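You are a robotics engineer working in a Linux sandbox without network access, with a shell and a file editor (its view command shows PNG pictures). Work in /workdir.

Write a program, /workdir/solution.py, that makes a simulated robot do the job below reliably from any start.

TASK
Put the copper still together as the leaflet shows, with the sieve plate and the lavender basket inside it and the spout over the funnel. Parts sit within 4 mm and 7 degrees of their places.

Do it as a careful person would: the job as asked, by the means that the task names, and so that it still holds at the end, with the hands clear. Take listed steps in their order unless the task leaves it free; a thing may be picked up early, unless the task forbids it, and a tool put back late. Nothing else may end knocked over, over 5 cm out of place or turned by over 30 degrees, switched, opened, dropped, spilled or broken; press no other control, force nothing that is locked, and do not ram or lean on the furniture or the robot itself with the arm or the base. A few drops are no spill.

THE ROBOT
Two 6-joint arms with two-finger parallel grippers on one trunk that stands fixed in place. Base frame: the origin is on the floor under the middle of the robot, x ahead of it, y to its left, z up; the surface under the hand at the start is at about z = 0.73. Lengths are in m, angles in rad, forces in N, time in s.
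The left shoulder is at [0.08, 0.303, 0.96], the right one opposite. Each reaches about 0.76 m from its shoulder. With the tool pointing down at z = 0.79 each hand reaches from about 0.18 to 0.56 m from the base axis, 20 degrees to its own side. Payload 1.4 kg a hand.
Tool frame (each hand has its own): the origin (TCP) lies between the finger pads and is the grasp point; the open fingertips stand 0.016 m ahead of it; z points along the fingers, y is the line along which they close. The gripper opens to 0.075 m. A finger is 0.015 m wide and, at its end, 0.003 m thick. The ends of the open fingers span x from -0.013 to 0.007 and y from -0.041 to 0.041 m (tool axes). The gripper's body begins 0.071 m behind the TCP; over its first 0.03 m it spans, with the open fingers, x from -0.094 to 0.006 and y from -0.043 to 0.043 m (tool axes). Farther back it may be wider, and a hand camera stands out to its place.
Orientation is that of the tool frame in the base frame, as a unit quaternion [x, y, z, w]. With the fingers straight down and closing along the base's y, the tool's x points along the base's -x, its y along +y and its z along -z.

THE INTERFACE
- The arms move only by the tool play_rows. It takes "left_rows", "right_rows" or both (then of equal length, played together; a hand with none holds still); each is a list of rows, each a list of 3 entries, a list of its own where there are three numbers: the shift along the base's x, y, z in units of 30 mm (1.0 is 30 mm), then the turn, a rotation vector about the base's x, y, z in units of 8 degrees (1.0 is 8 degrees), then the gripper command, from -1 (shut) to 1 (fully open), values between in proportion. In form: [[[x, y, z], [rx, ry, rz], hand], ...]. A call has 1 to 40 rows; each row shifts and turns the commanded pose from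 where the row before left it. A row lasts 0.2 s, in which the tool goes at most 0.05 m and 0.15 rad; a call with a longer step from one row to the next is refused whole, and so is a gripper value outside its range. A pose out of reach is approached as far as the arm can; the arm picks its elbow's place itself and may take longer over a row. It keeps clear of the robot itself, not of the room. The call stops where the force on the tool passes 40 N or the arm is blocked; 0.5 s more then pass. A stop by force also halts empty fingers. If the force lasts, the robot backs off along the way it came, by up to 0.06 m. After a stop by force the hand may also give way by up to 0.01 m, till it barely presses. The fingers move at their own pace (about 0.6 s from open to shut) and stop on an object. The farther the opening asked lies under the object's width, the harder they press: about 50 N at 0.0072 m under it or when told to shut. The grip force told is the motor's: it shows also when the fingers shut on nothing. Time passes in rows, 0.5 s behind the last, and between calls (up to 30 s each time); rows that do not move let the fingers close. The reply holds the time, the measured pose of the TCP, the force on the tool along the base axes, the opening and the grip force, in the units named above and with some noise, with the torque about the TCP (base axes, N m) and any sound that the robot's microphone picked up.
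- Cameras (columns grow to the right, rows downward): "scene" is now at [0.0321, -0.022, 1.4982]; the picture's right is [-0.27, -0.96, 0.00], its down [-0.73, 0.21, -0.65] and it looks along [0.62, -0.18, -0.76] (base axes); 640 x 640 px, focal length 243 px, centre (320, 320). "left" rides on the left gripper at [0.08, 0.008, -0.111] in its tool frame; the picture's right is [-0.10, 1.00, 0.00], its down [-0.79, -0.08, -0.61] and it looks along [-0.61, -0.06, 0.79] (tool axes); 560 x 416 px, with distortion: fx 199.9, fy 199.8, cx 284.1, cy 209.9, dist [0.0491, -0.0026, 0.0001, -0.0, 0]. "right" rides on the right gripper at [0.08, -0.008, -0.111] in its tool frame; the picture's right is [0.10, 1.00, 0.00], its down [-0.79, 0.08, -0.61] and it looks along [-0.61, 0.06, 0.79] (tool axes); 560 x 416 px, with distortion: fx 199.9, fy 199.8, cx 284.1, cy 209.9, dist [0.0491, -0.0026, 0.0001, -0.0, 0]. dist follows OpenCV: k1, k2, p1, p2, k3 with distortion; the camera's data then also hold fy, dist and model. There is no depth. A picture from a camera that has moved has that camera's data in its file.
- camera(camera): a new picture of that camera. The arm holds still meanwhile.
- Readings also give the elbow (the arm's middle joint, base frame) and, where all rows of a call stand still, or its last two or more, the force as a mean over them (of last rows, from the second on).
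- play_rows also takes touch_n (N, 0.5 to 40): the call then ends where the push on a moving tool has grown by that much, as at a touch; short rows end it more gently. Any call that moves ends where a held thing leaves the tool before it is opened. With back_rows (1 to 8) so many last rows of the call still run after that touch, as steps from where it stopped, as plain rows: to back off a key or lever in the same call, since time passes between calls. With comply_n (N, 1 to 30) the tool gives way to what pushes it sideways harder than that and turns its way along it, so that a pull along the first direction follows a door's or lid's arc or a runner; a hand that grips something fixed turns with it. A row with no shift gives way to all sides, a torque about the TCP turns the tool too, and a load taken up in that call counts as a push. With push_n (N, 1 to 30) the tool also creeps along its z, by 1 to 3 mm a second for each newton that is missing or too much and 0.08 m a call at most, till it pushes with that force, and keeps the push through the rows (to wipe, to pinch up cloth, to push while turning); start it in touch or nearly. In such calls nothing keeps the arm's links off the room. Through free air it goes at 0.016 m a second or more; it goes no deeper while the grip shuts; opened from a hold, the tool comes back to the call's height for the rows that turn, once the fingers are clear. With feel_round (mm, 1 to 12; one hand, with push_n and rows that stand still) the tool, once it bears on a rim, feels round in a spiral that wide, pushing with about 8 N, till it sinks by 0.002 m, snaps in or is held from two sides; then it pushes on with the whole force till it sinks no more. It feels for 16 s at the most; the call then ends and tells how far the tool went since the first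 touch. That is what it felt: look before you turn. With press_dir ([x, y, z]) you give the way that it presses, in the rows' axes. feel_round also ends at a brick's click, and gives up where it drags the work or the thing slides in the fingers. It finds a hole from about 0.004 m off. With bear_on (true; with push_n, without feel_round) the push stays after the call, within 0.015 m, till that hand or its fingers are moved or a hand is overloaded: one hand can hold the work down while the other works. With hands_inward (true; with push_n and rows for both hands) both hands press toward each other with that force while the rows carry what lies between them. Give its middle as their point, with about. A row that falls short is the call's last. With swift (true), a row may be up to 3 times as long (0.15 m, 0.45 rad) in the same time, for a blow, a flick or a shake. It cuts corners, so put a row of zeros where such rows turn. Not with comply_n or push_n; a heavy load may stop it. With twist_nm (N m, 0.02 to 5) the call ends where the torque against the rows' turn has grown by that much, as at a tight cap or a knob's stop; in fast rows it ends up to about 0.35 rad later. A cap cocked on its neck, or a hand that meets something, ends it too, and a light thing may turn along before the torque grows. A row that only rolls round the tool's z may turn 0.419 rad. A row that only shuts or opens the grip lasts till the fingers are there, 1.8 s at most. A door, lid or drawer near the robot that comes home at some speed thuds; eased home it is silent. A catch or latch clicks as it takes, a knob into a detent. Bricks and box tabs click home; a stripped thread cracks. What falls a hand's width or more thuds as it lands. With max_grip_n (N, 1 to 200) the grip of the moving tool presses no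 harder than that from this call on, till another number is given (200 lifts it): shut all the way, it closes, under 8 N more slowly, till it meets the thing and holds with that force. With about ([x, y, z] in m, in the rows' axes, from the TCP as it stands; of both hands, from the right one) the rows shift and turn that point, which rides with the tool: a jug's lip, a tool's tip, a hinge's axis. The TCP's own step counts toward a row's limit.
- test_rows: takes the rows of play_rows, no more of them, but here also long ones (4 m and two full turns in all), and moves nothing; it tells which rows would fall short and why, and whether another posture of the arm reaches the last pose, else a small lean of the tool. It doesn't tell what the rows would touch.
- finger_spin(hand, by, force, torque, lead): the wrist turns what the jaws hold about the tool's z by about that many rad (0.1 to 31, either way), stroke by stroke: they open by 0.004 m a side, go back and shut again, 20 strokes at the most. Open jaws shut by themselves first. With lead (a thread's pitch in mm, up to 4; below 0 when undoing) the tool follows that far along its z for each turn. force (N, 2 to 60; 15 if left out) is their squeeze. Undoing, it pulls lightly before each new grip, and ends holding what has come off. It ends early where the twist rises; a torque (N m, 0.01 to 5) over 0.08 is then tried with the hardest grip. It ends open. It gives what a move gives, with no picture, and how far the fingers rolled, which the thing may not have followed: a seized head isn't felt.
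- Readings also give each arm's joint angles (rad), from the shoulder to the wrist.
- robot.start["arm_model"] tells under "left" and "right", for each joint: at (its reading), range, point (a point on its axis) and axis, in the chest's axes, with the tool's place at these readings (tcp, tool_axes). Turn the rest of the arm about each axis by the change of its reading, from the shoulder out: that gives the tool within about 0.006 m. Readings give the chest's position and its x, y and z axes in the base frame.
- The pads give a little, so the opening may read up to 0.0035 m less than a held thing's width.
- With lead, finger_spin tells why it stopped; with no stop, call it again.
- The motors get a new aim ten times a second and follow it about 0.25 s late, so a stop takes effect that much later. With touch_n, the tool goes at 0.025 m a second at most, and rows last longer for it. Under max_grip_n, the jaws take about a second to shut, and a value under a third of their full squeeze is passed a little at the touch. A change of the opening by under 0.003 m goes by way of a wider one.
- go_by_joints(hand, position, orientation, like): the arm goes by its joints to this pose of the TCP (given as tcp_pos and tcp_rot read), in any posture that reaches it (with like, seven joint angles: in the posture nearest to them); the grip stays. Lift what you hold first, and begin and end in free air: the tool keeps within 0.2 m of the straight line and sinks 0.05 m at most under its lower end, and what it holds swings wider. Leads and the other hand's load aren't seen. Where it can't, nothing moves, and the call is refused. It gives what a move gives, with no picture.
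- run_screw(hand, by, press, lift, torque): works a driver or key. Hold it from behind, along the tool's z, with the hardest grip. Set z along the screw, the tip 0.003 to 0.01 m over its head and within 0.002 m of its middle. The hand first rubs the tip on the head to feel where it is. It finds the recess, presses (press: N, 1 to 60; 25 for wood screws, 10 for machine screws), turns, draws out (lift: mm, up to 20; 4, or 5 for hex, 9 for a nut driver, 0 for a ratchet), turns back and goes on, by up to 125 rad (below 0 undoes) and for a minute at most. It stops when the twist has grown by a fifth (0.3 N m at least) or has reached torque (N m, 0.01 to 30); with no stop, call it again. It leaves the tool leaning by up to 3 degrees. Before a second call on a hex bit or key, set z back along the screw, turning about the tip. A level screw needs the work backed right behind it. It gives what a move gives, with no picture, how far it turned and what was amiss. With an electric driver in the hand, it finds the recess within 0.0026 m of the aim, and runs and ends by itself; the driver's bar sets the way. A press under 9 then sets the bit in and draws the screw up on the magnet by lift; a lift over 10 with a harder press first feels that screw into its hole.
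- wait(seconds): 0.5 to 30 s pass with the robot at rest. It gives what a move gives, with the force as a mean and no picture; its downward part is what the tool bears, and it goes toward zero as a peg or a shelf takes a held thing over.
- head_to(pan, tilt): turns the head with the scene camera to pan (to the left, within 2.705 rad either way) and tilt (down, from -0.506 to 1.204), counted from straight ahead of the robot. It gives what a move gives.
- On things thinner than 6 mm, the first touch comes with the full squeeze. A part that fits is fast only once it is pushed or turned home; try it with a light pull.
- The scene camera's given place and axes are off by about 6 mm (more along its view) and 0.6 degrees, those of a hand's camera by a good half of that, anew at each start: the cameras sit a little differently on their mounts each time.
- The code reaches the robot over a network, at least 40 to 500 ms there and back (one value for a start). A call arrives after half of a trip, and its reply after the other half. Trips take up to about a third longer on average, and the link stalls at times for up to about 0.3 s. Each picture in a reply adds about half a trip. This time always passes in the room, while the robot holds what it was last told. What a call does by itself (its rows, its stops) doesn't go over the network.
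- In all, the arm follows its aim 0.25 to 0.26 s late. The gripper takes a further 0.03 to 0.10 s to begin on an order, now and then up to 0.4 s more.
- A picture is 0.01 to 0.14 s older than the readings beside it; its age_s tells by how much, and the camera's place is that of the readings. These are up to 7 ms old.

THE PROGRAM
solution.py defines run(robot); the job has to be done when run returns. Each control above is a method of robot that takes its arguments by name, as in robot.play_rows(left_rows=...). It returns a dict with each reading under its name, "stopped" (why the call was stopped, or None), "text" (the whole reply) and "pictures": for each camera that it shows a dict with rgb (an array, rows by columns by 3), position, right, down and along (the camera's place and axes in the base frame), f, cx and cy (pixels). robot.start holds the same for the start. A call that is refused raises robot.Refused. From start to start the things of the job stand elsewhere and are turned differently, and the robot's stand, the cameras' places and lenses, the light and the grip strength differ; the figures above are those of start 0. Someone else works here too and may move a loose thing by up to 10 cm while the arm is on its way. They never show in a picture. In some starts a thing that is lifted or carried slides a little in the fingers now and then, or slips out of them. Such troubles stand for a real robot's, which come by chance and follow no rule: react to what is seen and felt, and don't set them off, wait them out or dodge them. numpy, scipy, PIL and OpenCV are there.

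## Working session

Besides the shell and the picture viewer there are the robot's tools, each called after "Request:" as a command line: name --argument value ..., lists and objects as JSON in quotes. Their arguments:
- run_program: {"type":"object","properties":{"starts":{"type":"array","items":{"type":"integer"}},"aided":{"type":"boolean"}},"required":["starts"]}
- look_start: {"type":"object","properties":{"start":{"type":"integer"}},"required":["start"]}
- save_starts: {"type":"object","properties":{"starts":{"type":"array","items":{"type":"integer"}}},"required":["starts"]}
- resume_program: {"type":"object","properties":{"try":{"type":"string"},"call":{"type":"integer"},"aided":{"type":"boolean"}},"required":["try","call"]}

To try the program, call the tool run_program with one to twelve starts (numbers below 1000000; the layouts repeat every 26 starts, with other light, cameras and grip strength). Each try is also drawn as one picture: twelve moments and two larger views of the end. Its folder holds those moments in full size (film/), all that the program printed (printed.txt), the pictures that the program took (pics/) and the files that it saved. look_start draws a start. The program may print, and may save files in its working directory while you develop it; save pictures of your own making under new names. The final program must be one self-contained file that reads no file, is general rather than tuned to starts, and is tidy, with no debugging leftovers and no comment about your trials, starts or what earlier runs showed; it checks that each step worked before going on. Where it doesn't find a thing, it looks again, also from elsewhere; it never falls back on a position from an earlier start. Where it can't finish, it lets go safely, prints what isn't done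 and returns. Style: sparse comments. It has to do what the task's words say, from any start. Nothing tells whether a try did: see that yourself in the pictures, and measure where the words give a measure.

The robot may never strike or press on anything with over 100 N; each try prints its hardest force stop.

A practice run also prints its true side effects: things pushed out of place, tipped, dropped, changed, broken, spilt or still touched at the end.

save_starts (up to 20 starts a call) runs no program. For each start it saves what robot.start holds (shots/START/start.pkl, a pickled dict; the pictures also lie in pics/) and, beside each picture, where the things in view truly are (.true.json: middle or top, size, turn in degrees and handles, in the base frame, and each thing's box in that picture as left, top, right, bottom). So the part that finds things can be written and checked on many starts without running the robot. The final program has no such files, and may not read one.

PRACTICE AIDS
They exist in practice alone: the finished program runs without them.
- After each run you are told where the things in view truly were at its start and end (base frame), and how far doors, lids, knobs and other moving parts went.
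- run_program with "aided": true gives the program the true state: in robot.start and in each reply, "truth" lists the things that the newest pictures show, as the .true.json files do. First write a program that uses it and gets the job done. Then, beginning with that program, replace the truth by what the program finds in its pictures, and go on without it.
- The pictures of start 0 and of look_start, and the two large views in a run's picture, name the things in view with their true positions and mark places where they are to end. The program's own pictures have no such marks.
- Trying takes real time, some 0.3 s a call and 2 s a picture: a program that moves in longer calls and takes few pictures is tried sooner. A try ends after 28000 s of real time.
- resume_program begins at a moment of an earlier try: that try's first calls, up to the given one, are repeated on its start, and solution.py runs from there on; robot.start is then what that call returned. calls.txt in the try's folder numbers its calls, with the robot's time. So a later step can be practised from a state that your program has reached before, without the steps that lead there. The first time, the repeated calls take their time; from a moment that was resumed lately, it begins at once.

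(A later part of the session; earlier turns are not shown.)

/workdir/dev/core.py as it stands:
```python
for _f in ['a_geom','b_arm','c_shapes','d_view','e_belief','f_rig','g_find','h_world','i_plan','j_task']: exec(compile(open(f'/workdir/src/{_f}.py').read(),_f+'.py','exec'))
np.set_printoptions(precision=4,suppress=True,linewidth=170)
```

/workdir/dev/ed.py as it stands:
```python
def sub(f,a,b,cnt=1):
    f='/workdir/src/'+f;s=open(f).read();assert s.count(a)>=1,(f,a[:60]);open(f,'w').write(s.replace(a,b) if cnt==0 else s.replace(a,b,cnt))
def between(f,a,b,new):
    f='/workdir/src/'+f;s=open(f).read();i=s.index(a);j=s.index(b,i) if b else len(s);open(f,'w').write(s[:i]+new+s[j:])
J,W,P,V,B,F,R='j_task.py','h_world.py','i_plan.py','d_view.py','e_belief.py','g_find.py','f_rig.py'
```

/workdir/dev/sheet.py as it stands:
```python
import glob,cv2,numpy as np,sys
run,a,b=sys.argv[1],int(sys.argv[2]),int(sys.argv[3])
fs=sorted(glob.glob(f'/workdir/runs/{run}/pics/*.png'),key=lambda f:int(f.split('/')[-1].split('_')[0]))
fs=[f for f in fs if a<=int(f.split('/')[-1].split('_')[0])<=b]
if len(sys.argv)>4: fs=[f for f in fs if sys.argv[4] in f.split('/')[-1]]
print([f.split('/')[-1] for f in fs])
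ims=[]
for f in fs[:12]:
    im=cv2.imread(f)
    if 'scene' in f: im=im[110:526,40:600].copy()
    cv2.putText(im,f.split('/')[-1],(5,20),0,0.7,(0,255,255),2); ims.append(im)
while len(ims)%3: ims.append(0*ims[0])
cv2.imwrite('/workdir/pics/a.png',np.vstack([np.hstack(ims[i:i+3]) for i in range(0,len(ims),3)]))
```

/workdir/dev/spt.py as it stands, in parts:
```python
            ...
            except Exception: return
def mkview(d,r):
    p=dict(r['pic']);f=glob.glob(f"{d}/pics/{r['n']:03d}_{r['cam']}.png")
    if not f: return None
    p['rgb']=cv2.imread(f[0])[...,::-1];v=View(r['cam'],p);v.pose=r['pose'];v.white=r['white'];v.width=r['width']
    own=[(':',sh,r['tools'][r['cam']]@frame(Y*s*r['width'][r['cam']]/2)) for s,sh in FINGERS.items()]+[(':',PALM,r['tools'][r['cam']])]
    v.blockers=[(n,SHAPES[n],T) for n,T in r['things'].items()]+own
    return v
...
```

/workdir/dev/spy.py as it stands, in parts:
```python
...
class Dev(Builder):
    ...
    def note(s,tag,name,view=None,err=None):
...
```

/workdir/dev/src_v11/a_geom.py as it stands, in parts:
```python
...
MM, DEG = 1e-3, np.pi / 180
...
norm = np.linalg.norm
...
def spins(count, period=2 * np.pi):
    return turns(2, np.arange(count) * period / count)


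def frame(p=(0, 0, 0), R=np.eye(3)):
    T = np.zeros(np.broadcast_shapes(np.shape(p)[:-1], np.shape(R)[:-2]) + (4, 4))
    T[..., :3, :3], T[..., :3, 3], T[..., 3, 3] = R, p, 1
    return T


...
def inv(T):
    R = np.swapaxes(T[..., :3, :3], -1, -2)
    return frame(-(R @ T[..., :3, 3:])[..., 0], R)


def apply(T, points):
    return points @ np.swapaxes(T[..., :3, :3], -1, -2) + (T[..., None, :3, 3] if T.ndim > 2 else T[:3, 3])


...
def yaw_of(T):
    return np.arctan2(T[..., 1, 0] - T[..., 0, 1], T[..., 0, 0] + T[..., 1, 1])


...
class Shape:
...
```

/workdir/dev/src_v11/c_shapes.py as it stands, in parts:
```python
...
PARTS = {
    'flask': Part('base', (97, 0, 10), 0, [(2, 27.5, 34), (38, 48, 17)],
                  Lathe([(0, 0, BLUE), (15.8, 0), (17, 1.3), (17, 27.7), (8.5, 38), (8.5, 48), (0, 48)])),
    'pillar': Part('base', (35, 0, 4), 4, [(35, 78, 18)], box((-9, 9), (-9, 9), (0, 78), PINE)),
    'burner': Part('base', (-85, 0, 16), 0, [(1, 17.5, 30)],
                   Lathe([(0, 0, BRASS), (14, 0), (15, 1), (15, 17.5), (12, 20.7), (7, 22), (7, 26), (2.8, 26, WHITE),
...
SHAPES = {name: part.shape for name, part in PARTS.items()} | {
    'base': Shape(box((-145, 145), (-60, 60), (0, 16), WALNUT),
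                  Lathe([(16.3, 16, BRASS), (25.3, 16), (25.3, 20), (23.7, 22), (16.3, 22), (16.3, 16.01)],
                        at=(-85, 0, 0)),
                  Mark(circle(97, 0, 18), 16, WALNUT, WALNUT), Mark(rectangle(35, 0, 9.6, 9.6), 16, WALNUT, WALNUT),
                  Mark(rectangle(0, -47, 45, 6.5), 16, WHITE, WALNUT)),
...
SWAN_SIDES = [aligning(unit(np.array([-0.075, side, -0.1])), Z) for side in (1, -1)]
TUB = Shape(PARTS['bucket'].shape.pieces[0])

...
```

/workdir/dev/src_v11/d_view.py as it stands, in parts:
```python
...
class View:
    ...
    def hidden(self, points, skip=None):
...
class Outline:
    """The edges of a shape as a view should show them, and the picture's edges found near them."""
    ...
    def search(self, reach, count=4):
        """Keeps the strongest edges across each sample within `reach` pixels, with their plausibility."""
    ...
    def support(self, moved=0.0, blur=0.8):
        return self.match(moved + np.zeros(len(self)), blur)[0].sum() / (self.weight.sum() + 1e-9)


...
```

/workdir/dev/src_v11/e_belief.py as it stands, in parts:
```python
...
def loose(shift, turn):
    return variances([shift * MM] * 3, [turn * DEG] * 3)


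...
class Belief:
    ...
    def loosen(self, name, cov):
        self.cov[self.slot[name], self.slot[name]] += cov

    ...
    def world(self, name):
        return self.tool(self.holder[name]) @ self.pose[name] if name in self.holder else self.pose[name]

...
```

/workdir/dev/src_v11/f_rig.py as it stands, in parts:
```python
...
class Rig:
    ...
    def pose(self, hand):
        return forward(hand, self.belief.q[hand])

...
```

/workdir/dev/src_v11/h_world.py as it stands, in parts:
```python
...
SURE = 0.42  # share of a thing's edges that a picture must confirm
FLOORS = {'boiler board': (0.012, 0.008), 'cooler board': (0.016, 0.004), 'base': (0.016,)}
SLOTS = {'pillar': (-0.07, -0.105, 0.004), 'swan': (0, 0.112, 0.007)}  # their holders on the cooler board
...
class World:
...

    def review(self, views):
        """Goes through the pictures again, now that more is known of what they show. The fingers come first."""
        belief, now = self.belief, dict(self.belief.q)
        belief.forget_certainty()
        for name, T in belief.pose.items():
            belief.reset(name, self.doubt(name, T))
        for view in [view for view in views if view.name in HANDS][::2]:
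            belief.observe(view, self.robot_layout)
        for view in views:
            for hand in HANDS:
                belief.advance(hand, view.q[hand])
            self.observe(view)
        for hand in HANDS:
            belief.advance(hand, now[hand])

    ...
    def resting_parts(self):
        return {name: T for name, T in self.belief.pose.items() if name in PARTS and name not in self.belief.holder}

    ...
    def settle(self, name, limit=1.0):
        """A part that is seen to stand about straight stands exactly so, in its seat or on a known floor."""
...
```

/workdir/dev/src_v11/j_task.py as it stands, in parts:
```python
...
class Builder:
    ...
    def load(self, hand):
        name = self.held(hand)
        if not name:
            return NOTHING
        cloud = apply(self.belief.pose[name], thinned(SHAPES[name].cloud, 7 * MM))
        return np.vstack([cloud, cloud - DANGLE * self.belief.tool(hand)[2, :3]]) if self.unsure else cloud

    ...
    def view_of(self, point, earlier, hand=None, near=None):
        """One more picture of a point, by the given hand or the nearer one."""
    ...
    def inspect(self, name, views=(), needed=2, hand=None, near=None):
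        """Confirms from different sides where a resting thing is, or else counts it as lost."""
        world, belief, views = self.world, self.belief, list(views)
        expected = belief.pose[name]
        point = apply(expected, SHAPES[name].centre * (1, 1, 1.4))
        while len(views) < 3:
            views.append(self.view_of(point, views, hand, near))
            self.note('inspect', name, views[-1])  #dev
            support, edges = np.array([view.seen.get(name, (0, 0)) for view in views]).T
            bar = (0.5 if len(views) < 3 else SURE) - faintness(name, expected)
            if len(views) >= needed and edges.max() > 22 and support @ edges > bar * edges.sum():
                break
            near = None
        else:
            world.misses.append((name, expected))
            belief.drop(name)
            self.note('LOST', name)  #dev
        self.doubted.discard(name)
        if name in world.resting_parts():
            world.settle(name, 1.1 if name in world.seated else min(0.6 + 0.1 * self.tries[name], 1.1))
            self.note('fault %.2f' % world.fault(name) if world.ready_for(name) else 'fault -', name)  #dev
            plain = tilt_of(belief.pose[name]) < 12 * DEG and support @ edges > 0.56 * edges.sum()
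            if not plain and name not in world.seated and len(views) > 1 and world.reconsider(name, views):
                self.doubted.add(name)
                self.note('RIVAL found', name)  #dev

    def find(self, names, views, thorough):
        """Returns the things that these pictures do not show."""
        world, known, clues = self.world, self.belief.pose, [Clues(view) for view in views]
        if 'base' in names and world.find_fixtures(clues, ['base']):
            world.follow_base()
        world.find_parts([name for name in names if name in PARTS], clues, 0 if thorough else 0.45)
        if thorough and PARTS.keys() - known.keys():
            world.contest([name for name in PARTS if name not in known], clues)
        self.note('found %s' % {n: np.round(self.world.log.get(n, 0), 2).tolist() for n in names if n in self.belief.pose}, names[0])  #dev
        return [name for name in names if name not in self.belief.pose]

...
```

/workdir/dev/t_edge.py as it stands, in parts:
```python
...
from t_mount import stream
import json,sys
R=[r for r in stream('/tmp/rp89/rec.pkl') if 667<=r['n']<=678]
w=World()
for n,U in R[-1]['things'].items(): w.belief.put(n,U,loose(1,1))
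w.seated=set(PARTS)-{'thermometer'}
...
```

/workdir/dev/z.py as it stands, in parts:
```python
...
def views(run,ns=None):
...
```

```bash
cd /workdir/dev; export OMP_NUM_THREADS=1 OPENBLAS_NUM_THREADS=1; python - <<'E'
s=open('spt.py').read()
s=s.replace('''f=glob.glob(f"{d}/pics/{r['n']:03d}_{r['cam']}.png")''','''f=[g[:-4]+'png' for g,q in index(d) if r['cam'] in g[-11:] and norm(q-p['position'])<2e-5]''')
s=s.replace('def mkview','''import json
@functools.cache
def index(d): return [(g,np.array(json.load(open(g))['position'])) for g in glob.glob(d+'/pics/*.json') if 'true' not in g]
def mkview''')
open('spt.py','w').write(s)
E
(python spt.py 0 7 > /tmp/s1.txt 2>&1 &); python spt.py 7 14 > /tmp/s2.txt 2>&1; sleep 5; cat /tmp/s1.txt /tmp/s2.txt | cut -c1-130
```

```text
036_start92 119 inspect z16 t1 dyaw 1 true 0.8/24.9=0.03 m-6.7 rival@168 2.9/5.8 m1.1 0.4s
036_start92 121 inspect z16 t1 dyaw 0 true 2.1/34.0=0.06 m-8.1 rival@96 0.0/0.0 m0.0 0.4s
036_start92 123 inspect z16 t1 dyaw 1 true 2.6/33.9=0.08 m-7.6 rival@72 10.3/31.8 m0.8 0.4s
036_start92 250 inspect z16 t0 dyaw -0 true 23.7/28.6=0.83 m15.1 rival@212 0.0/0.0 m0.0 0.3s
036_start92 306 left z73 t1 dyaw -1 true 18.9/26.9=0.70 m10.8 rival@200 5.9/16.0 m1.1 0.3s
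036_start92 308 inspect z72 t1 dyaw -1 true 0.0/0.0=0.00 m0.0 rival@20 0.0/0.0 m0.0 0.3s
036_start89 287 inspect z16 t0 dyaw 0 true 23.9/28.8=0.83 m15.2 rival@196 0.0/0.0 m0.0 0.4s
036_start89 323 left z73 t2 dyaw -2 true 22.1/31.0=0.71 m12.8 rival@212 0.0/0.0 m0.0 0.4s
036_start89 325 inspect z72 t2 dyaw -2 true 0.0/0.0=0.00 m0.0 rival@216 11.6/36.5 m0.6 0.3s
036_start87 307 inspect z16 t0 dyaw -0 true 3.0/7.1=0.43 m0.9 rival@84 0.8/2.2 m0.2 0.3s
036_start87 386 left z73 t1 dyaw -0 true 7.2/12.1=0.60 m3.6 rival@24 0.0/0.0 m0.0 0.3s
036_start87 388 inspect z72 t0 dyaw 0 true 25.7/35.5=0.73 m15.1 rival@324 15.6/36.0 m4.8 0.3s
36_start101 74 inspect z16 t5 dyaw -1 true 1.2/27.4=0.04 m-7.0 rival@76 9.7/22.0 m3.1 0.3s
36_start101 76 inspect z16 t5 dyaw -2 true 0.4/22.9=0.02 m-6.5 rival@176 11.2/30.9 m1.9 0.3s
36_start101 78 inspect z15 t6 dyaw -1 true 0.6/32.0=0.02 m-9.0 rival@180 9.0/20.6 m2.9 0.4s
36_start101 297 inspect z15 t0 dyaw 2 true 11.0/18.0=0.61 m5.6 rival@68 0.0/1.9 m-0.6 0.4s
36_start101 329 left z72 t1 dyaw 0 true 6.9/9.0=0.76 m4.1 rival@32 0.0/0.0 m0.0 0.4s
36_start101 331 inspect z72 t1 dyaw -0 true 7.5/12.5=0.60 m3.8 rival@136 17.6/41.6 m5.1 0.4s
030_start74 257 inspect z16 t0 dyaw 1 true 7.3/10.7=0.68 m4.1 rival@88 0.8/2.2 m0.1 0.4s
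030_start74 288 left z73 t1 dyaw 2 true 12.6/18.3=0.69 m7.1 rival@20 1.4/3.6 m0.3 0.4s
030_start74 290 inspect z72 t0 dyaw 2 true 22.7/31.9=0.71 m13.1 rival@200 0.7/2.2 m0.1 0.3s
030_start73 222 inspect z16 t0 dyaw 1 true 22.3/31.2=0.71 m12.9 rival@140 1.1/2.2 m0.4 0.3s
030_start73 253 left z72 t1 dyaw 2 true 28.4/39.4=0.72 m16.6 rival@68 1.2/2.5 m0.4 0.4s
030_start73 255 inspect z72 t1 dyaw 1 true 30.2/38.0=0.79 m18.8 rival@332 15.8/37.6 m4.5 0.4s
030_start72 221 inspect z-0 t0 dyaw 1 true 6.7/11.5=0.58 m3.2 rival@20 0.0/0.0 m0.0 0.3s
030_start72 256 left z72 t2 dyaw 1 true 4.6/8.9=0.52 m1.9 rival@20 0.0/0.0 m0.0 0.4s
030_start72 258 inspect z71 t1 dyaw 0 true 24.2/34.0=0.71 m14.0 rival@112 1.5/2.2 m0.9 0.4s
030_start71 434 inspect z-0 t0 dyaw 1 true 8.6/11.6=0.74 m5.1 rival@80 2.1/8.1 m-0.3 0.3s
030_start71 466 left z73 t1 dyaw 3 true 0.6/3.3=0.19 m-0.4 rival@20 0.0/0.0 m0.0 0.3s
030_start71 468 inspect z72 t1 dyaw 1 true 22.9/33.9=0.67 m12.7 rival@112 0.0/0.0 m0.0 0.3s
030_start64 300 inspect z29 t89 dyaw -23 true 19.6/29.0=0.68 m10.9 rival@256 0.0/0.0 m0.0 0.3s
030_start64 302 inspect z29 t89 dyaw -23 true 0.1/4.0=0.03 m-1.1 rival@272 0.0/0.0 m0.0 0.3s
030_start64 325 inspect z29 t89 dyaw -23 true 21.4/29.0=0.74 m12.7 rival@248 1.5/2.0 m0.9 0.3s
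030_start64 327 inspect z29 t89 dyaw -23 true 0.0/0.0=0.00 m0.0 rival@20 1.2/3.8 m0.1 0.3s
030_start64 332 inspect z28 t88 dyaw 149 true 4.1/28.6=0.14 m-4.5 rival@56 13.5/28.1 m5.1 0.3s
030_start64 334 inspect z29 t88 dyaw 149 true 0.0/0.0=0.00 m0.0 rival@268 0.0/0.0 m0.0 0.3s
030_start64 336 inspect z29 t88 dyaw 149 true 0.3/16.3=0.02 m-4.6 rival@84 13.4/30.2 m4.3 0.3s
030_start64 344 inspect z29 t89 dyaw 24 true 19.3/27.7=0.70 m11.0 rival@36 0.0/0.0 m0.0 0.4s
030_start64 346 inspect z29 t89 dyaw 24 true 20.6/29.0=0.71 m11.9 rival@340 11.0/28.4 m2.5 0.3s
030_start64 373 left z28 t90 dyaw 24 true 25.5/40.0=0.64 m13.5 rival@108 0.5/1.0 m0.2 0.4s
030_start64 375 inspect z28 t90 dyaw 25 true 12.0/17.2=0.70 m6.8 rival@20 0.0/0.0 m0.0 0.3s
030_start64 377 inspect z28 t90 dyaw 25 true 21.3/27.0=0.79 m13.2 rival@340 9.8/31.0 m0.5 0.3s
030_start64 379 inspect z28 t90 dyaw 25 true 0.0/0.0=0.00 m0.0 rival@336 1.3/3.2 m0.3 0.3s
030_start64 570 left z28 t89 dyaw 25 true 16.6/23.1=0.72 m9.7 rival@340 10.7/32.9 m0.8 0.3s
030_start64 572 inspect z28 t89 dyaw 25 true 0.0/0.0=0.00 m0.0 rival@20 0.0/0.0 m0.0 0.3s
030_start64 574 inspect z27 t89 dyaw 26 true 20.5/27.0=0.76 m12.4 rival@340 10.7/29.0 m2.0 0.3s
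030_start64 576 inspect z28 t90 dyaw 26 true 0.0/0.0=0.00 m0.0 rival@340 1.1/2.0 m0.5 0.3s
030_start64 622 left z72 t1 dyaw 1 true 23.4/34.8=0.67 m13.0 rival@324 15.4/40.0 m3.4 0.3s
030_start64 624 inspect z72 t1 dyaw 0 true 27.8/39.7=0.70 m15.8 rival@312 9.2/26.7 m1.2 0.4s
030_start63 303 inspect z16 t0 dyaw -0 true 23.7/28.8=0.82 m15.0 rival@196 0.0/0.0 m0.0 0.4s
030_start63 333 left z72 t2 dyaw -2 true 21.5/35.1=0.61 m11.0 rival@200 0.0/0.0 m0.0 0.3s
030_start63 335 inspect z71 t2 dyaw -2 true 0.0/0.0=0.00 m0.0 rival@324 2.2/3.3 m1.2 0.3s
030_start61 285 inspect z16 t0 dyaw 0 true 4.3/6.2=0.70 m2.5 rival@20 0.0/0.0 m0.0 0.3s
030_start61 316 left z72 t1 dyaw 0 true 4.3/8.2=0.52 m1.8 rival@20 0.0/0.0 m0.0 0.3s
030_start61 318 inspect z72 t1 dyaw 1 true 26.5/32.0=0.83 m16.9 rival@188 1.6/2.2 m1.0 0.4s
030_start60 236 inspect z16 t0 dyaw 1 true 26.2/32.1=0.82 m16.6 rival@116 1.6/2.2 m0.9 0.2s
030_start60 262 left z1 t2 dyaw 0 true 29.3/40.9=0.72 m17.1 rival@120 0.0/0.0 m0.0 0.2s
030_start60 264 inspect z-0 t1 dyaw -0 true 20.2/27.3=0.74 m12.0 rival@220 0.3/0.7 m0.1 0.2s
030_start60 266 inspect z-0 t0 dyaw -2 true 23.9/29.5=0.81 m15.1 rival@276 0.8/2.2 m0.2 0.3s
030_start60 298 left z72 t1 dyaw -2 true 28.2/38.3=0.74 m16.7 rival@208 0.0/0.0 m0.0 0.4s
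030_start60 300 inspect z72 t1 dyaw -2 true 0.0/0.0=0.00 m0.0 rival@164 14.8/41.9 m2.2 0.3s
029_start70 246 inspect z7 t27 dyaw -1 true 12.2/17.5=0.70 m7.0 rival@24 0.0/0.0 m0.0 0.4s
029_start70 248 inspect z8 t27 dyaw -1 true 19.6/33.6=0.58 m9.5 rival@20 13.6/32.0 m4.0 0.4s
029_start70 281 left z72 t0 dyaw 1 true 26.4/37.0=0.71 m15.3 rival@40 1.4/4.0 m0.2 0.3s
029_start70 283 inspect z72 t0 dyaw 0 true 27.2/35.7=0.76 m16.5 rival@320 14.3/35.7 m3.6 0.3s
```

```bash
cd /workdir/dev; python - <<'E'
from ed import *
sub('c_shapes.py',"TUB = Shape(PARTS['bucket'].shape.pieces[0])","TUB, SPOUT = (Shape(SHAPES['bucket'].pieces[k]) for k in (0, 2))")
sub(W,'''    def review(self, views):''','''    def find_spout(self, views):
        """Tells whether the pictures show the bucket's spout. Turns the belief to where it is, or may be hidden."""
        T = self.belief.pose['bucket']
        for view in views:
            view.blockers = [entry for entry in view.blockers if entry[0] != 'bucket'] + [('bucket', TUB, T)]

        def evidence(U):
            outlines = [o.search(3) for o in (Outline(view, SPOUT, U) for view in views) if len(o)]
            return sum((o.support(blur=1.2) - SURE) * o.weight.sum() for o in outlines)

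        believed = evidence(T)
        if believed < SPOUT_SEEN:
            options = T @ frame(R=spins(150))
            values = np.array([evidence(U) for U in options])
            if values.max() > SPOUT_SEEN or believed < -SPOUT_SEEN:
                middle = sum(np.roll(values, k) for k in range(-2, 3))
                self.belief.pose['bucket'], believed = options[(values + 0.1 * middle).argmax()], values.max()
                self.belief.loosen('bucket', loose(0.5, 2))
        self.log['spout'] = believed, yaw_of(inv(T) @ self.belief.pose['bucket']) / DEG  #dev
        return believed >= SPOUT_SEEN

    def review(self, views):''')
sub(W,'''FLOORS = {''','''SPOUT_SEEN = 4.0  # by how many edges the spout must do better than that
FLOORS = {''')
sub(J,'''        self.doubted.discard(name)
        if name in world.resting_parts():
            world.settle(''','''        if name == 'bucket' and name in belief.pose:
            self.check_spout(list(views), hand)
        self.doubted.discard(name)
        if name in world.resting_parts():
            world.settle(''')
sub(J,'''    def find(self, names, views, thorough):''','''    def check_spout(self, views, hand):
        """The bucket looks alike all round and fits on its pillar four ways: only the spout tells which is right."""
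        while not self.world.find_spout(views) and len(views) < 7:
            self.note('spout? %.1f turn %.0f' % self.world.log['spout'], 'bucket')  #dev
            views.append(self.view_of(apply(self.belief.pose['bucket'], SPOUT.centre), views, hand))
        self.note('spout %.1f turn %.0f' % self.world.log['spout'], 'bucket')  #dev

    def find(self, names, views, thorough):''')
E
grep -n "def spins" -A4 ../src/a_geom.py; cat stub.py; cd ../runs/037_start95; grep -n "" calls.txt | sed -n '225,300p' | tr '\n' ';' | cut -c1-1800; ls pics | tr '\n' ' ' | cut -c1-3000
```

```text
44:def spins(count, period=2 * np.pi):
45-    return turns(2, np.arange(count) * period / count)
46-
47-
48-def frame(p=(0, 0, 0), R=np.eye(3)):
import sys,os; os.environ['OMP_NUM_THREADS']=os.environ['OPENBLAS_NUM_THREADS']='1'; sys.path.insert(0,'/workdir/dev')
from spy import *
def run(robot): go(robot)
225:225 370.3 s camera;226:226 373.0 s play_rows;227:227 374.4 s play_rows;228:228 375.8 s play_rows;229:229 375.8 s camera;230:230 377.5 s play_rows;231:231 378.9 s play_rows;232:232 380.3 s play_rows;233:233 381.7 s play_rows;234:234 383.1 s play_rows;235:235 383.2 s camera;236:236 384.6 s play_rows;237:237 386.5 s play_rows;238:238 388.5 s play_rows;239:239 388.6 s camera;240:240 393.7 s play_rows;241:241 393.8 s camera;242:242 402.5 s play_rows;243:243 407.2 s play_rows;244:244 407.2 s camera;245:245 409.9 s play_rows;246:246 410.0 s test_rows;247:247 410.1 s camera;248:248 411.9 s play_rows;249:249 413.3 s play_rows;250:250 414.7 s play_rows;251:251 416.1 s play_rows;252:252 416.1 s camera;253:253 417.8 s play_rows;254:254 419.0 s play_rows;255:255 421.6 s play_rows;256:256 423.3 s play_rows;257:257 423.3 s camera;258:258 429.6 s play_rows;259:259 429.7 s camera;260:260 430.2 s test_rows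;261:261 431.6 s play_rows;262:262 431.6 s camera;263:263 433.3 s play_rows;264:264 434.7 s play_rows;265:265 434.7 s camera;266:266 436.4 s play_rows;267:267 437.8 s play_rows;268:268 439.1 s play_rows;269:269 440.5 s play_rows;270:270 441.9 s play_rows;271:271 443.3 s play_rows;272:272 444.7 s play_rows;273:273 444.8 s camera;274:274 446.2 s play_rows;275:275 448.1 s play_rows;276:276 450.1 s play_rows;277:277 450.2 s camera;278:278 455.6 s play_rows;279:279 455.7 s camera;280:280 460.8 s play_rows;281:281 464.9 s play_rows;282:282 464.9 s camera;283:283 468.5 s play_rows;284:284 468.6 s test_rows;285:285 468.6 s camera;286:286 470.4 s play_rows;287:287 471.8 s play_rows;288:288 473.2 s play_rows;289:289 473.3 s camera;290:290 474.8 s play_rows;291:291 476.2 s play_rows;292:292 477.6 s play_rows;293:293 478.8 s play_rows;294:294 480.2 s play_rows;295:295 481.4 s play_rows;296:296 
000_left.json 000_left.png 000_right.json 000_right.png 000_scene.json 000_scene.png 005_scene.json 005_scene.png 008_left.json 008_left.png 010_left.json 010_left.png 012_left.json 012_left.png 015_left.json 015_left.png 017_left.json 017_left.png 019_left.json 019_left.png 023_right.json 023_right.png 026_right.json 026_right.png 028_right.json 028_right.png 031_right.json 031_right.png 033_right.json 033_right.png 035_right.json 035_right.png 038_right.json 038_right.png 040_right.json 040_right.png 042_right.json 042_right.png 045_scene.json 045_scene.png 048_right.json 048_right.png 051_right.json 051_right.png 056_right.json 056_right.png 062_right.json 062_right.png 066_right.json 066_right.png 069_right.json 069_right.png 074_right.json 074_right.png 081_right.json 081_right.png 085_right.json 085_right.png 088_right.json 088_right.png 090_right.json 090_right.png 094_right.json 094_right.png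 099_right.json 099_right.png 104_right.json 104_right.png 110_right.json 110_right.png 112_right.json 112_right.png 116_right.json 116_right.png 119_right.json 119_right.png 133_right.json 133_right.png 137_right.json 137_right.png 140_right.json 140_right.png 144_left.json 144_left.png 147_left.json 147_left.png 151_left.json 151_left.png 164_left.json 164_left.png 167_left.json 167_left.png 170_left.json 170_left.png 175_left.json 175_left.png 183_left.json 183_left.png 187_left.json 187_left.png 190_left.json 190_left.png 193_right.json 193_right.png 196_right.json 196_right.png 202_right.json 202_right.png 206_right.json 206_right.png 208_right.json 208_right.png 211_right.json 211_right.png 217_right.json 217_right.png 226_right.json 226_right.png 231_right.json 231_right.png 233_right.json 233_right.png 235_right.json 235_right.png 239_left.json 239_left.png 242_left.json 242_left.png 247_left.json 247_left.png 253_left.json 253_left.png 255_left.json 255_left.png 258_left.json 258_left.png 262_left.json 262_left.png 269_left.json 269_left.png 273_left.json 273_left.png 275_left.json 275_left.png 279_right.json 279_right.png 282_right.json 282_right.png 287_right.json 287_right.png 292_right.json 292_right.png 295_right.json 295_right.png 298_right.json 298_right.png 301_right.json 301_right.png 309_right.json 309_right.png 313_right.json 313_right.png 316_right.json 316_right.png 319_left.json 319_left.png 322_left.json 322_left.png 326_left.json 326_left.png 338_left.json 338_left.png 344_left.json 344_left.png 347_left.json 347_left.png 349_left.json 349_left.png 351_left.json 351_left.png 354_left.json 354_left.png 356_left.json 356_left.png 359_right.json 359_right.png 361_right.json 361_right.png 363_right.json 363_right.png 365_right.json 365_right.png 369_left.json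 369_left.png 371_left.json 371_left.png 373_scene.json 373_scene.png 376_right.json 376_right.png 378_right.json 378_right.png 380_right.json 380_right.png 382_right.json 382_right.png 384_right.json 384_right.png 386_right.json 386_right.png 390_left.json 390_left.png 392_le
```

```bash
cd /workdir/dev; python - <<'E'
from ed import *
sub(W,'''                middle = sum(np.roll(values, k) for k in range(-2, 3))
                self.belief.pose['bucket'], believed = options[(values + 0.1 * middle).argmax()], values.max()
''','''                self.belief.pose['bucket'], believed = options[values.argmax()], values.max()
''')
E
cd ..; python dev/sheet.py 037_start95 319 356; sed -n '305,335p' runs/037_start95/calls.txt | tr '\n' ';'; cp dev/stub.py solution.py
```

```text
['319_left.png', '322_left.png', '326_left.png', '338_left.png', '344_left.png', '347_left.png', '349_left.png', '351_left.png', '354_left.png', '356_left.png']
305 502.0 s play_rows;306 502.1 s camera;307 506.8 s play_rows;308 506.9 s camera;309 511.5 s play_rows;310 511.6 s camera;311 519.4 s play_rows;312 519.5 s camera;313 554.1 s play_rows;314 554.2 s camera;315 558.2 s play_rows;316 558.3 s camera;317 562.6 s play_rows;318 565.9 s play_rows;319 566.0 s camera;320 569.6 s play_rows;321 569.6 s camera;322 576.1 s play_rows;323 576.2 s camera;324 582.1 s play_rows;325 582.2 s camera;326 586.6 s play_rows;327 590.4 s play_rows;328 590.5 s camera;329 594.4 s play_rows;330 594.4 s camera;331 598.5 s play_rows;332 598.6 s camera;333 632.4 s play_rows;334 632.5 s camera;335 637.6 s play_rows;
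```

View /workdir/pics/a.png

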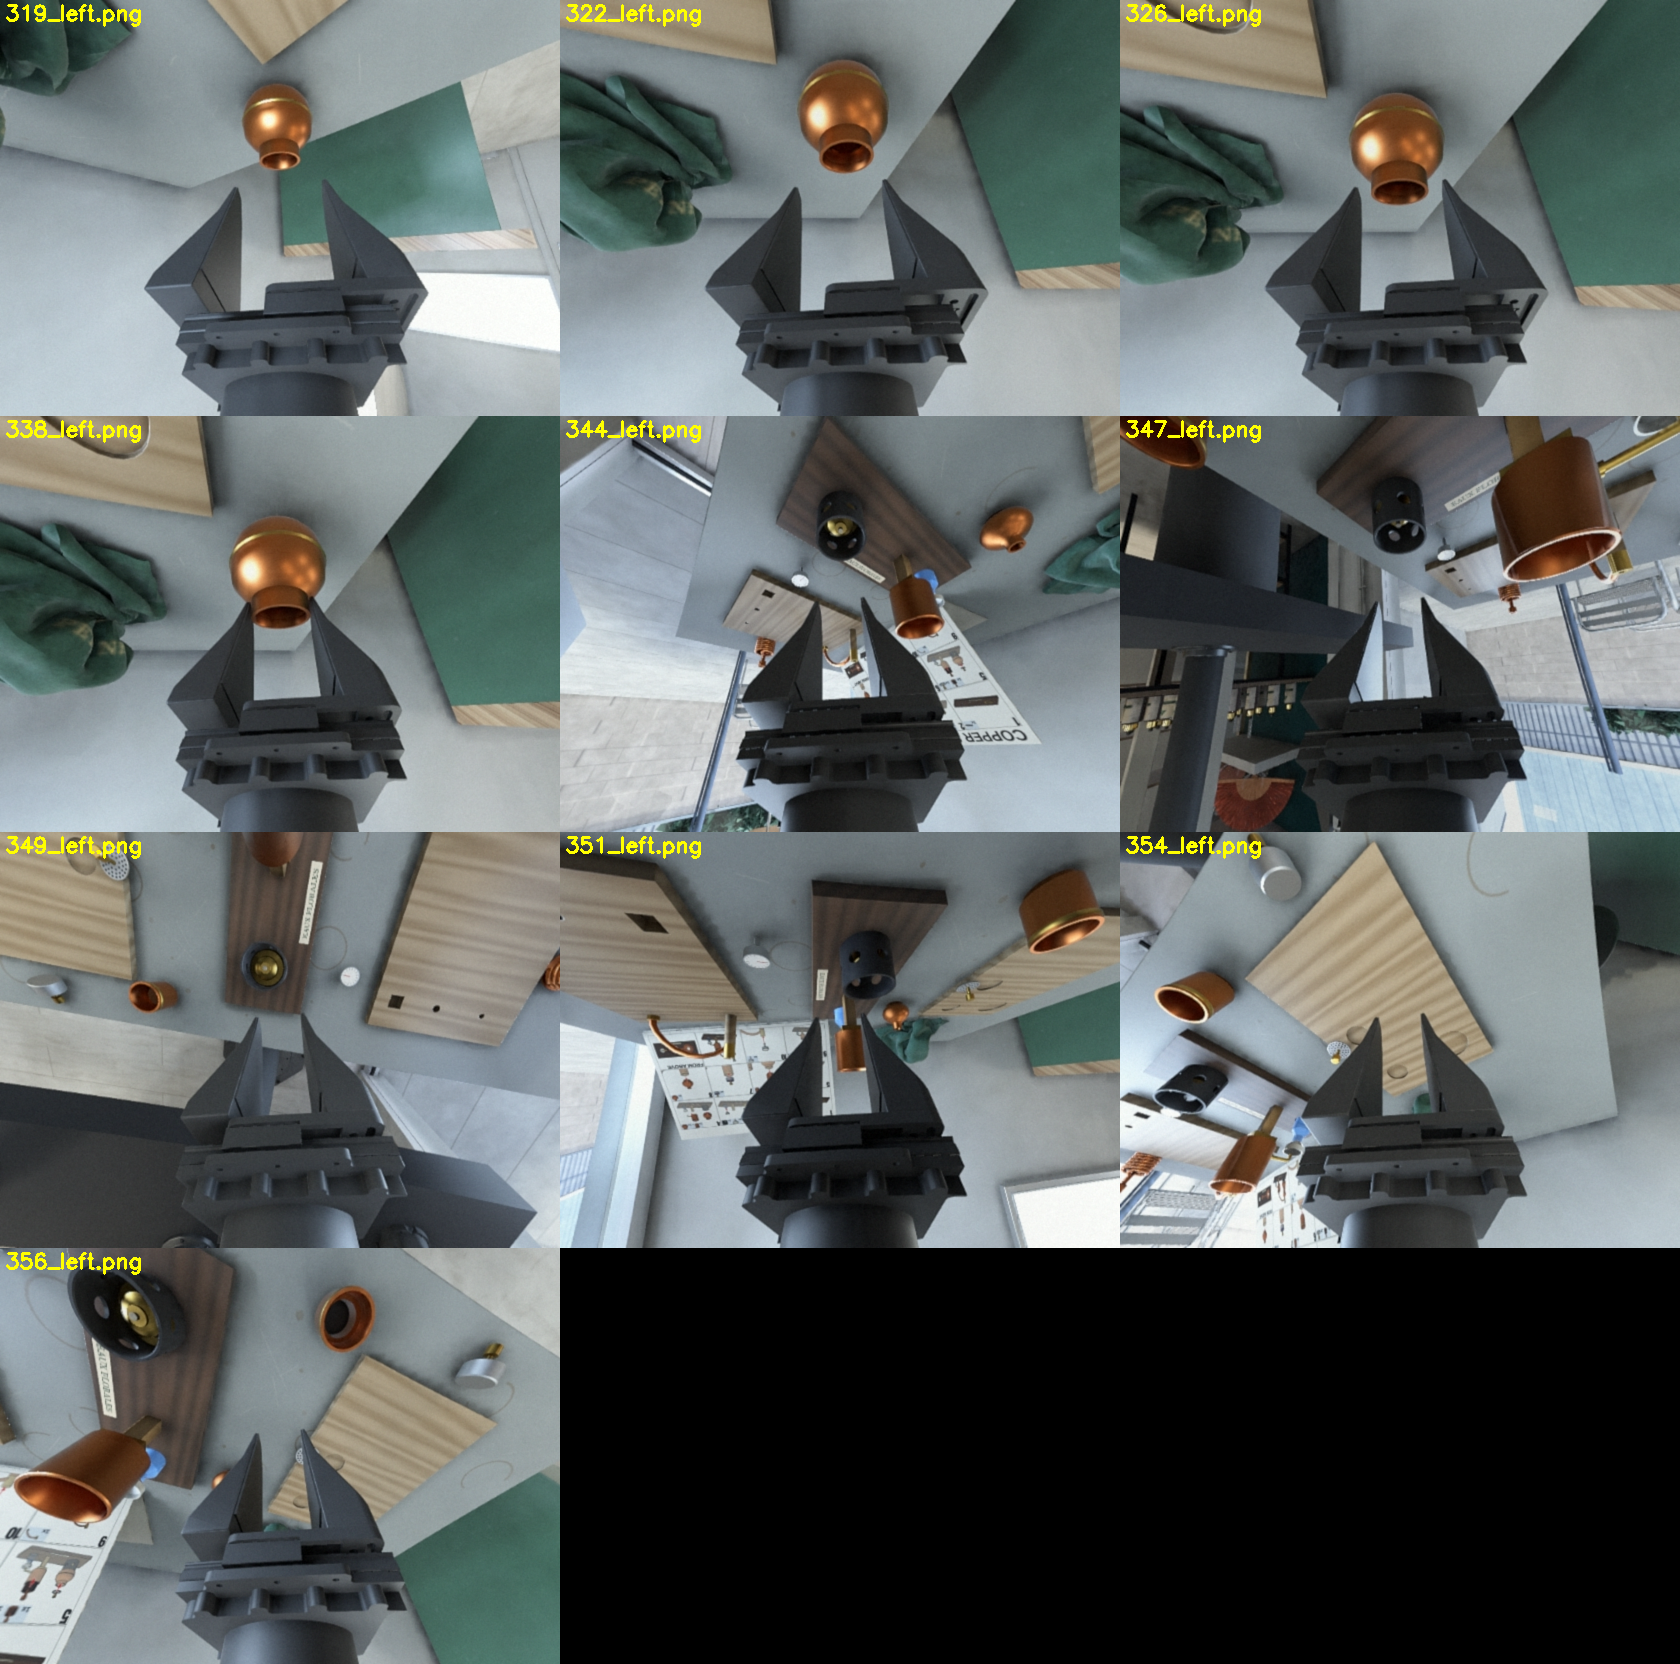

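Request:
run_program --starts '[99]' --aided true

```text
start 99: the program ran to its end; ended at 941 s after 609 calls; force stops 0; side effects: none; picture: runs/038_start99/film.png
truly, at the start (base frame, m): still base middle [0.488, 0.043, 0.741], turned -88.0 degrees; spirit burner middle [0.333, 0.194, 0.746], turned 164.0 degrees; stove ring middle [0.302, 0.327, 0.766], turned -20.0 degrees; copper boiler middle [0.553, 0.484, 0.765], turned -145.0 degrees; sieve plate middle [0.287, 0.436, 0.743], turned 42.0 degrees; copper column middle [0.43, 0.258, 0.764], turned -90.0 degrees; lavender basket middle [0.362, 0.11, 0.749], turned -165.0 degrees; onion helmet middle [0.448, 0.498, 0.758], turned 152.0 degrees; square pillar middle [0.33, -0.19, 0.773], turned -90.0 degrees; blue receiving flask middle [0.598, -0.308, 0.754], turned -125.0 degrees; porcelain funnel middle [0.301, -0.413, 0.745], turned 166.0 degrees; cooling bucket middle [0.45, -0.341, 0.781], turned -19.0 degrees; cooling coil middle [0.443, -0.216, 0.785], turned 159.0 degrees; swan neck middle [0.547, -0.259, 0.782], turned -90.0 degrees; thermometer middle [0.308, -0.019, 0.745], turned 159.0 degrees; boiler board middle [0.435, 0.31, 0.736], turned -90.0 degrees
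truly, at the end (base frame, m): still base middle [0.488, 0.043, 0.741], turned -88.0 degrees; spirit burner middle [0.485, 0.129, 0.762], turned 152.0 degrees; stove ring middle [0.485, 0.129, 0.77], turned -63.0 degrees; copper boiler middle [0.485, 0.128, 0.823], turned 179.0 degrees; copper column middle [0.486, 0.128, 0.876], turned -106.0 degrees; onion helmet middle [0.486, 0.128, 0.922], turned 86.0 degrees; square pillar middle [0.49, 0.009, 0.773], turned -88.0 degrees; blue receiving flask middle [0.492, -0.053, 0.764], turned -92.0 degrees; porcelain funnel middle [0.491, -0.053, 0.791], turned -117.0 degrees; cooling bucket middle [0.491, -0.009, 0.837], turned -88.0 degrees; cooling coil middle [0.491, 0.009, 0.855], turned -173.0 degrees; swan neck middle [0.489, 0.069, 0.93], turned -88.0 degrees; thermometer middle [0.488, 0.128, 0.977], turned -177.0 degrees; boiler board middle [0.435, 0.31, 0.736], turned -90.0 degrees; cooler board middle [0.435, -0.26, 0.766], turned -90.0 degrees
The still is assembled.
calls 609 real 1263 cpu 169 mem 398
```

```bash
cd /workdir; cat src/f_rig.py; grep -E "bucket|FINAL|SETBACK" runs/038_start99/notes.txt | cut -c1-150
```

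```text
# ---------------------------------------------------------------- the robot

def from_quaternion(q):
    return rot(2 * np.arctan2(norm(q[:3]), q[3]) * unit(np.array(q[:3], float)))


class Rig:
    """The robot's controls. All moves are relative to the last reading, which also updates the belief."""

    def __init__(self, robot, belief):
        self.robot, self.belief, self.reading = robot, belief, {}
        self.opening, self.offsets = {hand: OPEN for hand in HANDS}, {hand: [] for hand in HANDS}
        self.take(robot.start)

    def take(self, reply):
        self.reading.update(reply)
        for hand in HANDS:
            offset = np.median(self.offsets[hand] or [np.zeros(6)], axis=0)
            self.belief.advance(hand, inverse(hand, nudged(self.read_pose(hand), offset))[0])
        return reply.get('stopped')

    def read_pose(self, hand):
        return frame(self.reading[hand + '_tcp_pos'], from_quaternion(self.reading[hand + '_tcp_rot']))

    def width(self, hand):
        return self.reading[hand + '_grip_width']

    def push(self, hand):
        return self.reading.get(hand + '_mean force', self.reading[hand + '_contact_force'])[2]

    def pose(self, hand):
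        return forward(hand, self.belief.q[hand])

    def rows(self, hand, poses, still):
        poses = [self.pose(hand), *poses]
        steps = [difference(b, a) for a, b in zip(poses, poses[1:])] + [np.zeros(6)] * still
        grip = float(np.clip(2 * self.opening[hand] / OPEN - 1, -1, 1))
        return [[(s[:3] / 0.03).tolist(), (s[3:] / (8 * DEG)).tolist(), grip] for s in steps]

    def shortfall(self, hand, pose):
        """By how much the hand would fall short of a pose on the straight way there."""
        text = self.robot.test_rows(**{hand + '_rows': self.rows(hand, [pose], 0)})['text']
        self.text = text  #dev
        return max(map(float, re.findall(r'short by (\d+\.\d+) m', text)), default=0)

    def play(self, hand, poses, still=2, **options):
        """Leads the hand through poses, one a row. Returns why it was stopped, if it was."""
        rows = self.rows(hand, poses, still)
        for first in range(0, len(rows), 40):
            try:
                stopped = self.take(self.robot.play_rows(**{hand + '_rows': rows[first:first + 40]}, **options))
            except self.robot.Refused as refusal:
                stopped = f'refused ({refusal})'
            if stopped:
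                return stopped
        return None

    def follow(self, hand, route, pace=0.035):
        """Moves along straight lines in joint space through these readings, easing in and out."""
        route = np.array([self.belief.q[hand], *route])
        leg, t = spread(abs(np.diff(route, axis=0)).max(1) + 1e-9, 0.004)
        poses = forward(hand, np.vstack([route[:1], route[leg] + np.diff(route, axis=0)[leg] * t[:, None], route[-1:]]))
        turn = norm(np.diff(poses[:, :3, :3], axis=0), axis=(1, 2)) / np.sqrt(2)
        shift = norm(np.diff(poses[:, :3, 3], axis=0), axis=1)
        run = np.r_[0, np.cumsum(np.maximum(shift, turn / 3.3) / pace)]
        speeds = np.minimum(np.arange(int(run[-1]) + 4) + 1, 3)
        marks = np.cumsum(np.minimum(speeds, speeds[::-1]))
        return self.play(hand, poses[np.searchsorted(run, marks / marks[-1] * run[-1]).clip(0, len(run) - 1)])

    def set_opening(self, hand, width, **options):
        self.opening[hand] = width
        return self.play(hand, [], **options)

    def turn_head(self, pan, tilt):
        self.take(self.robot.head_to(pan=pan, tilt=tilt))

    def photo(self, camera):
        """A hand camera's place is the finer reading of its tool, and shows the offset of the other one."""
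        view = View(camera, self.robot.camera(camera=camera)['pictures'][camera])
        if camera in HANDS:
            tool = view.told @ inv(MOUNT[camera])
            self.offsets[camera].append(difference(tool, self.read_pose(camera)))
            self.belief.advance(camera, inverse(camera, tool)[0])
        view.q, view.width = dict(self.belief.q), {hand: self.width(hand) for hand in HANDS}
        return view
232 bucket   plan right c4.4 lean 30 30 True
235 bucket   inspect   F0 1 -0 w74 | buck 0.72/227 pill 0.60/32 | abs t0 b-t 2.2 -1.4 -0.3 t0.0
235 bucket   spout 6.6 turn 0
235 bucket   fault 96.90
238 bucket   hover     e1.4 -0.2 60.7 r0.2 F0 1 -1 w74 | buck 0.72/274 pill 0.51/30 | abs t0 b-t 2.1 -1.4 -0.2 t0.1
242 bucket   at grasp  e-1.2 -0.0 6.7 r0.4 F0 -1 0 w74 | buck 0.69/291 pill 0.47/27 | abs t0 b-t 2.0 -1.3 -0.2 t0.1
245 bucket   shut 56.0 of 56.6 e-0.3 -0.2 -1.1 r0.2
247 bucket   lifted    F0 -0 -1 w56 | buck 0.68/305 pill 0.42/19 | abs t1 b-t 1.9 -1.5 -0.1 t0.7 LOW boiler 0.31/34
249 bucket   over      e-0.7 -4.5 33.2 r2.6 F-0 0 -1 w56 | buck 0.64/304 pill 0.77/77 | true 0 -22 98 t1 b-t -0.1 -0.5 -0.4 t1.4
252 bucket   near      e1.8 1.1 30.9 r0.9 F-2 -1 -2 w56 | buck 0.67/305 pill 0.77/79 | true 2 -17 95 t0 b-t 0.0 -0.6 -0.1 t0.6
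257 bucket   near      e0.1 0.3 19.0 r0.8 F0 0 -1 w56 | buck 0.67/305 pill 0.79/60 | true 0 -18 84 t0 b-t 0.4 -0.6 -1.0 t0.6
259 bucket   aligned   e-0.1 0.2 11.8 r0.2 F-0 -1 -1 w56
264 bucket   pressed gap -0.9 of 10.0 7.9/0.3 5.1/0.3 2.7/0.4 -0.8/0.7 -0.9/2.3 F0 1 2 w56
265 bucket   down      e0.7 0.5 -0.4 r1.1 F0 1 2 w56 | buck 0.67/305 pill 0.79/43 | true 1 -18 64 t0 b-t 0.3 0.0 -0.5 t0.5
269 bucket   left      F-1 -0 -0 w75 | buck 0.69/288 pill 0.72/22 | true 1 -18 64 t0 b-t -0.7 -0.8 -0.2 t0.9
271 bucket   inspect   F0 -0 -0 w75 | buck 0.74/215 pill 0.72/14 | true 1 -18 64 t0 b-t -0.6 -0.8 -0.4 t0.6
271 bucket   spout 23.7 turn 0
271 bucket   fault 0.15
598 bucket   final     F-0 1 -1 w47 | buck 0.69/189 pill 0.75/47 | true 1 -18 64 t0 b-t 0.6 0.1 -0.6 t0.0
999 FINAL fl1.1 pi1.3 bu1.1 fu1.0 st1.1 bu1.9 bo0.1 co2.5 si0.1 co1.0 ba1.0 he1.0 sw2.0 th3.1
```

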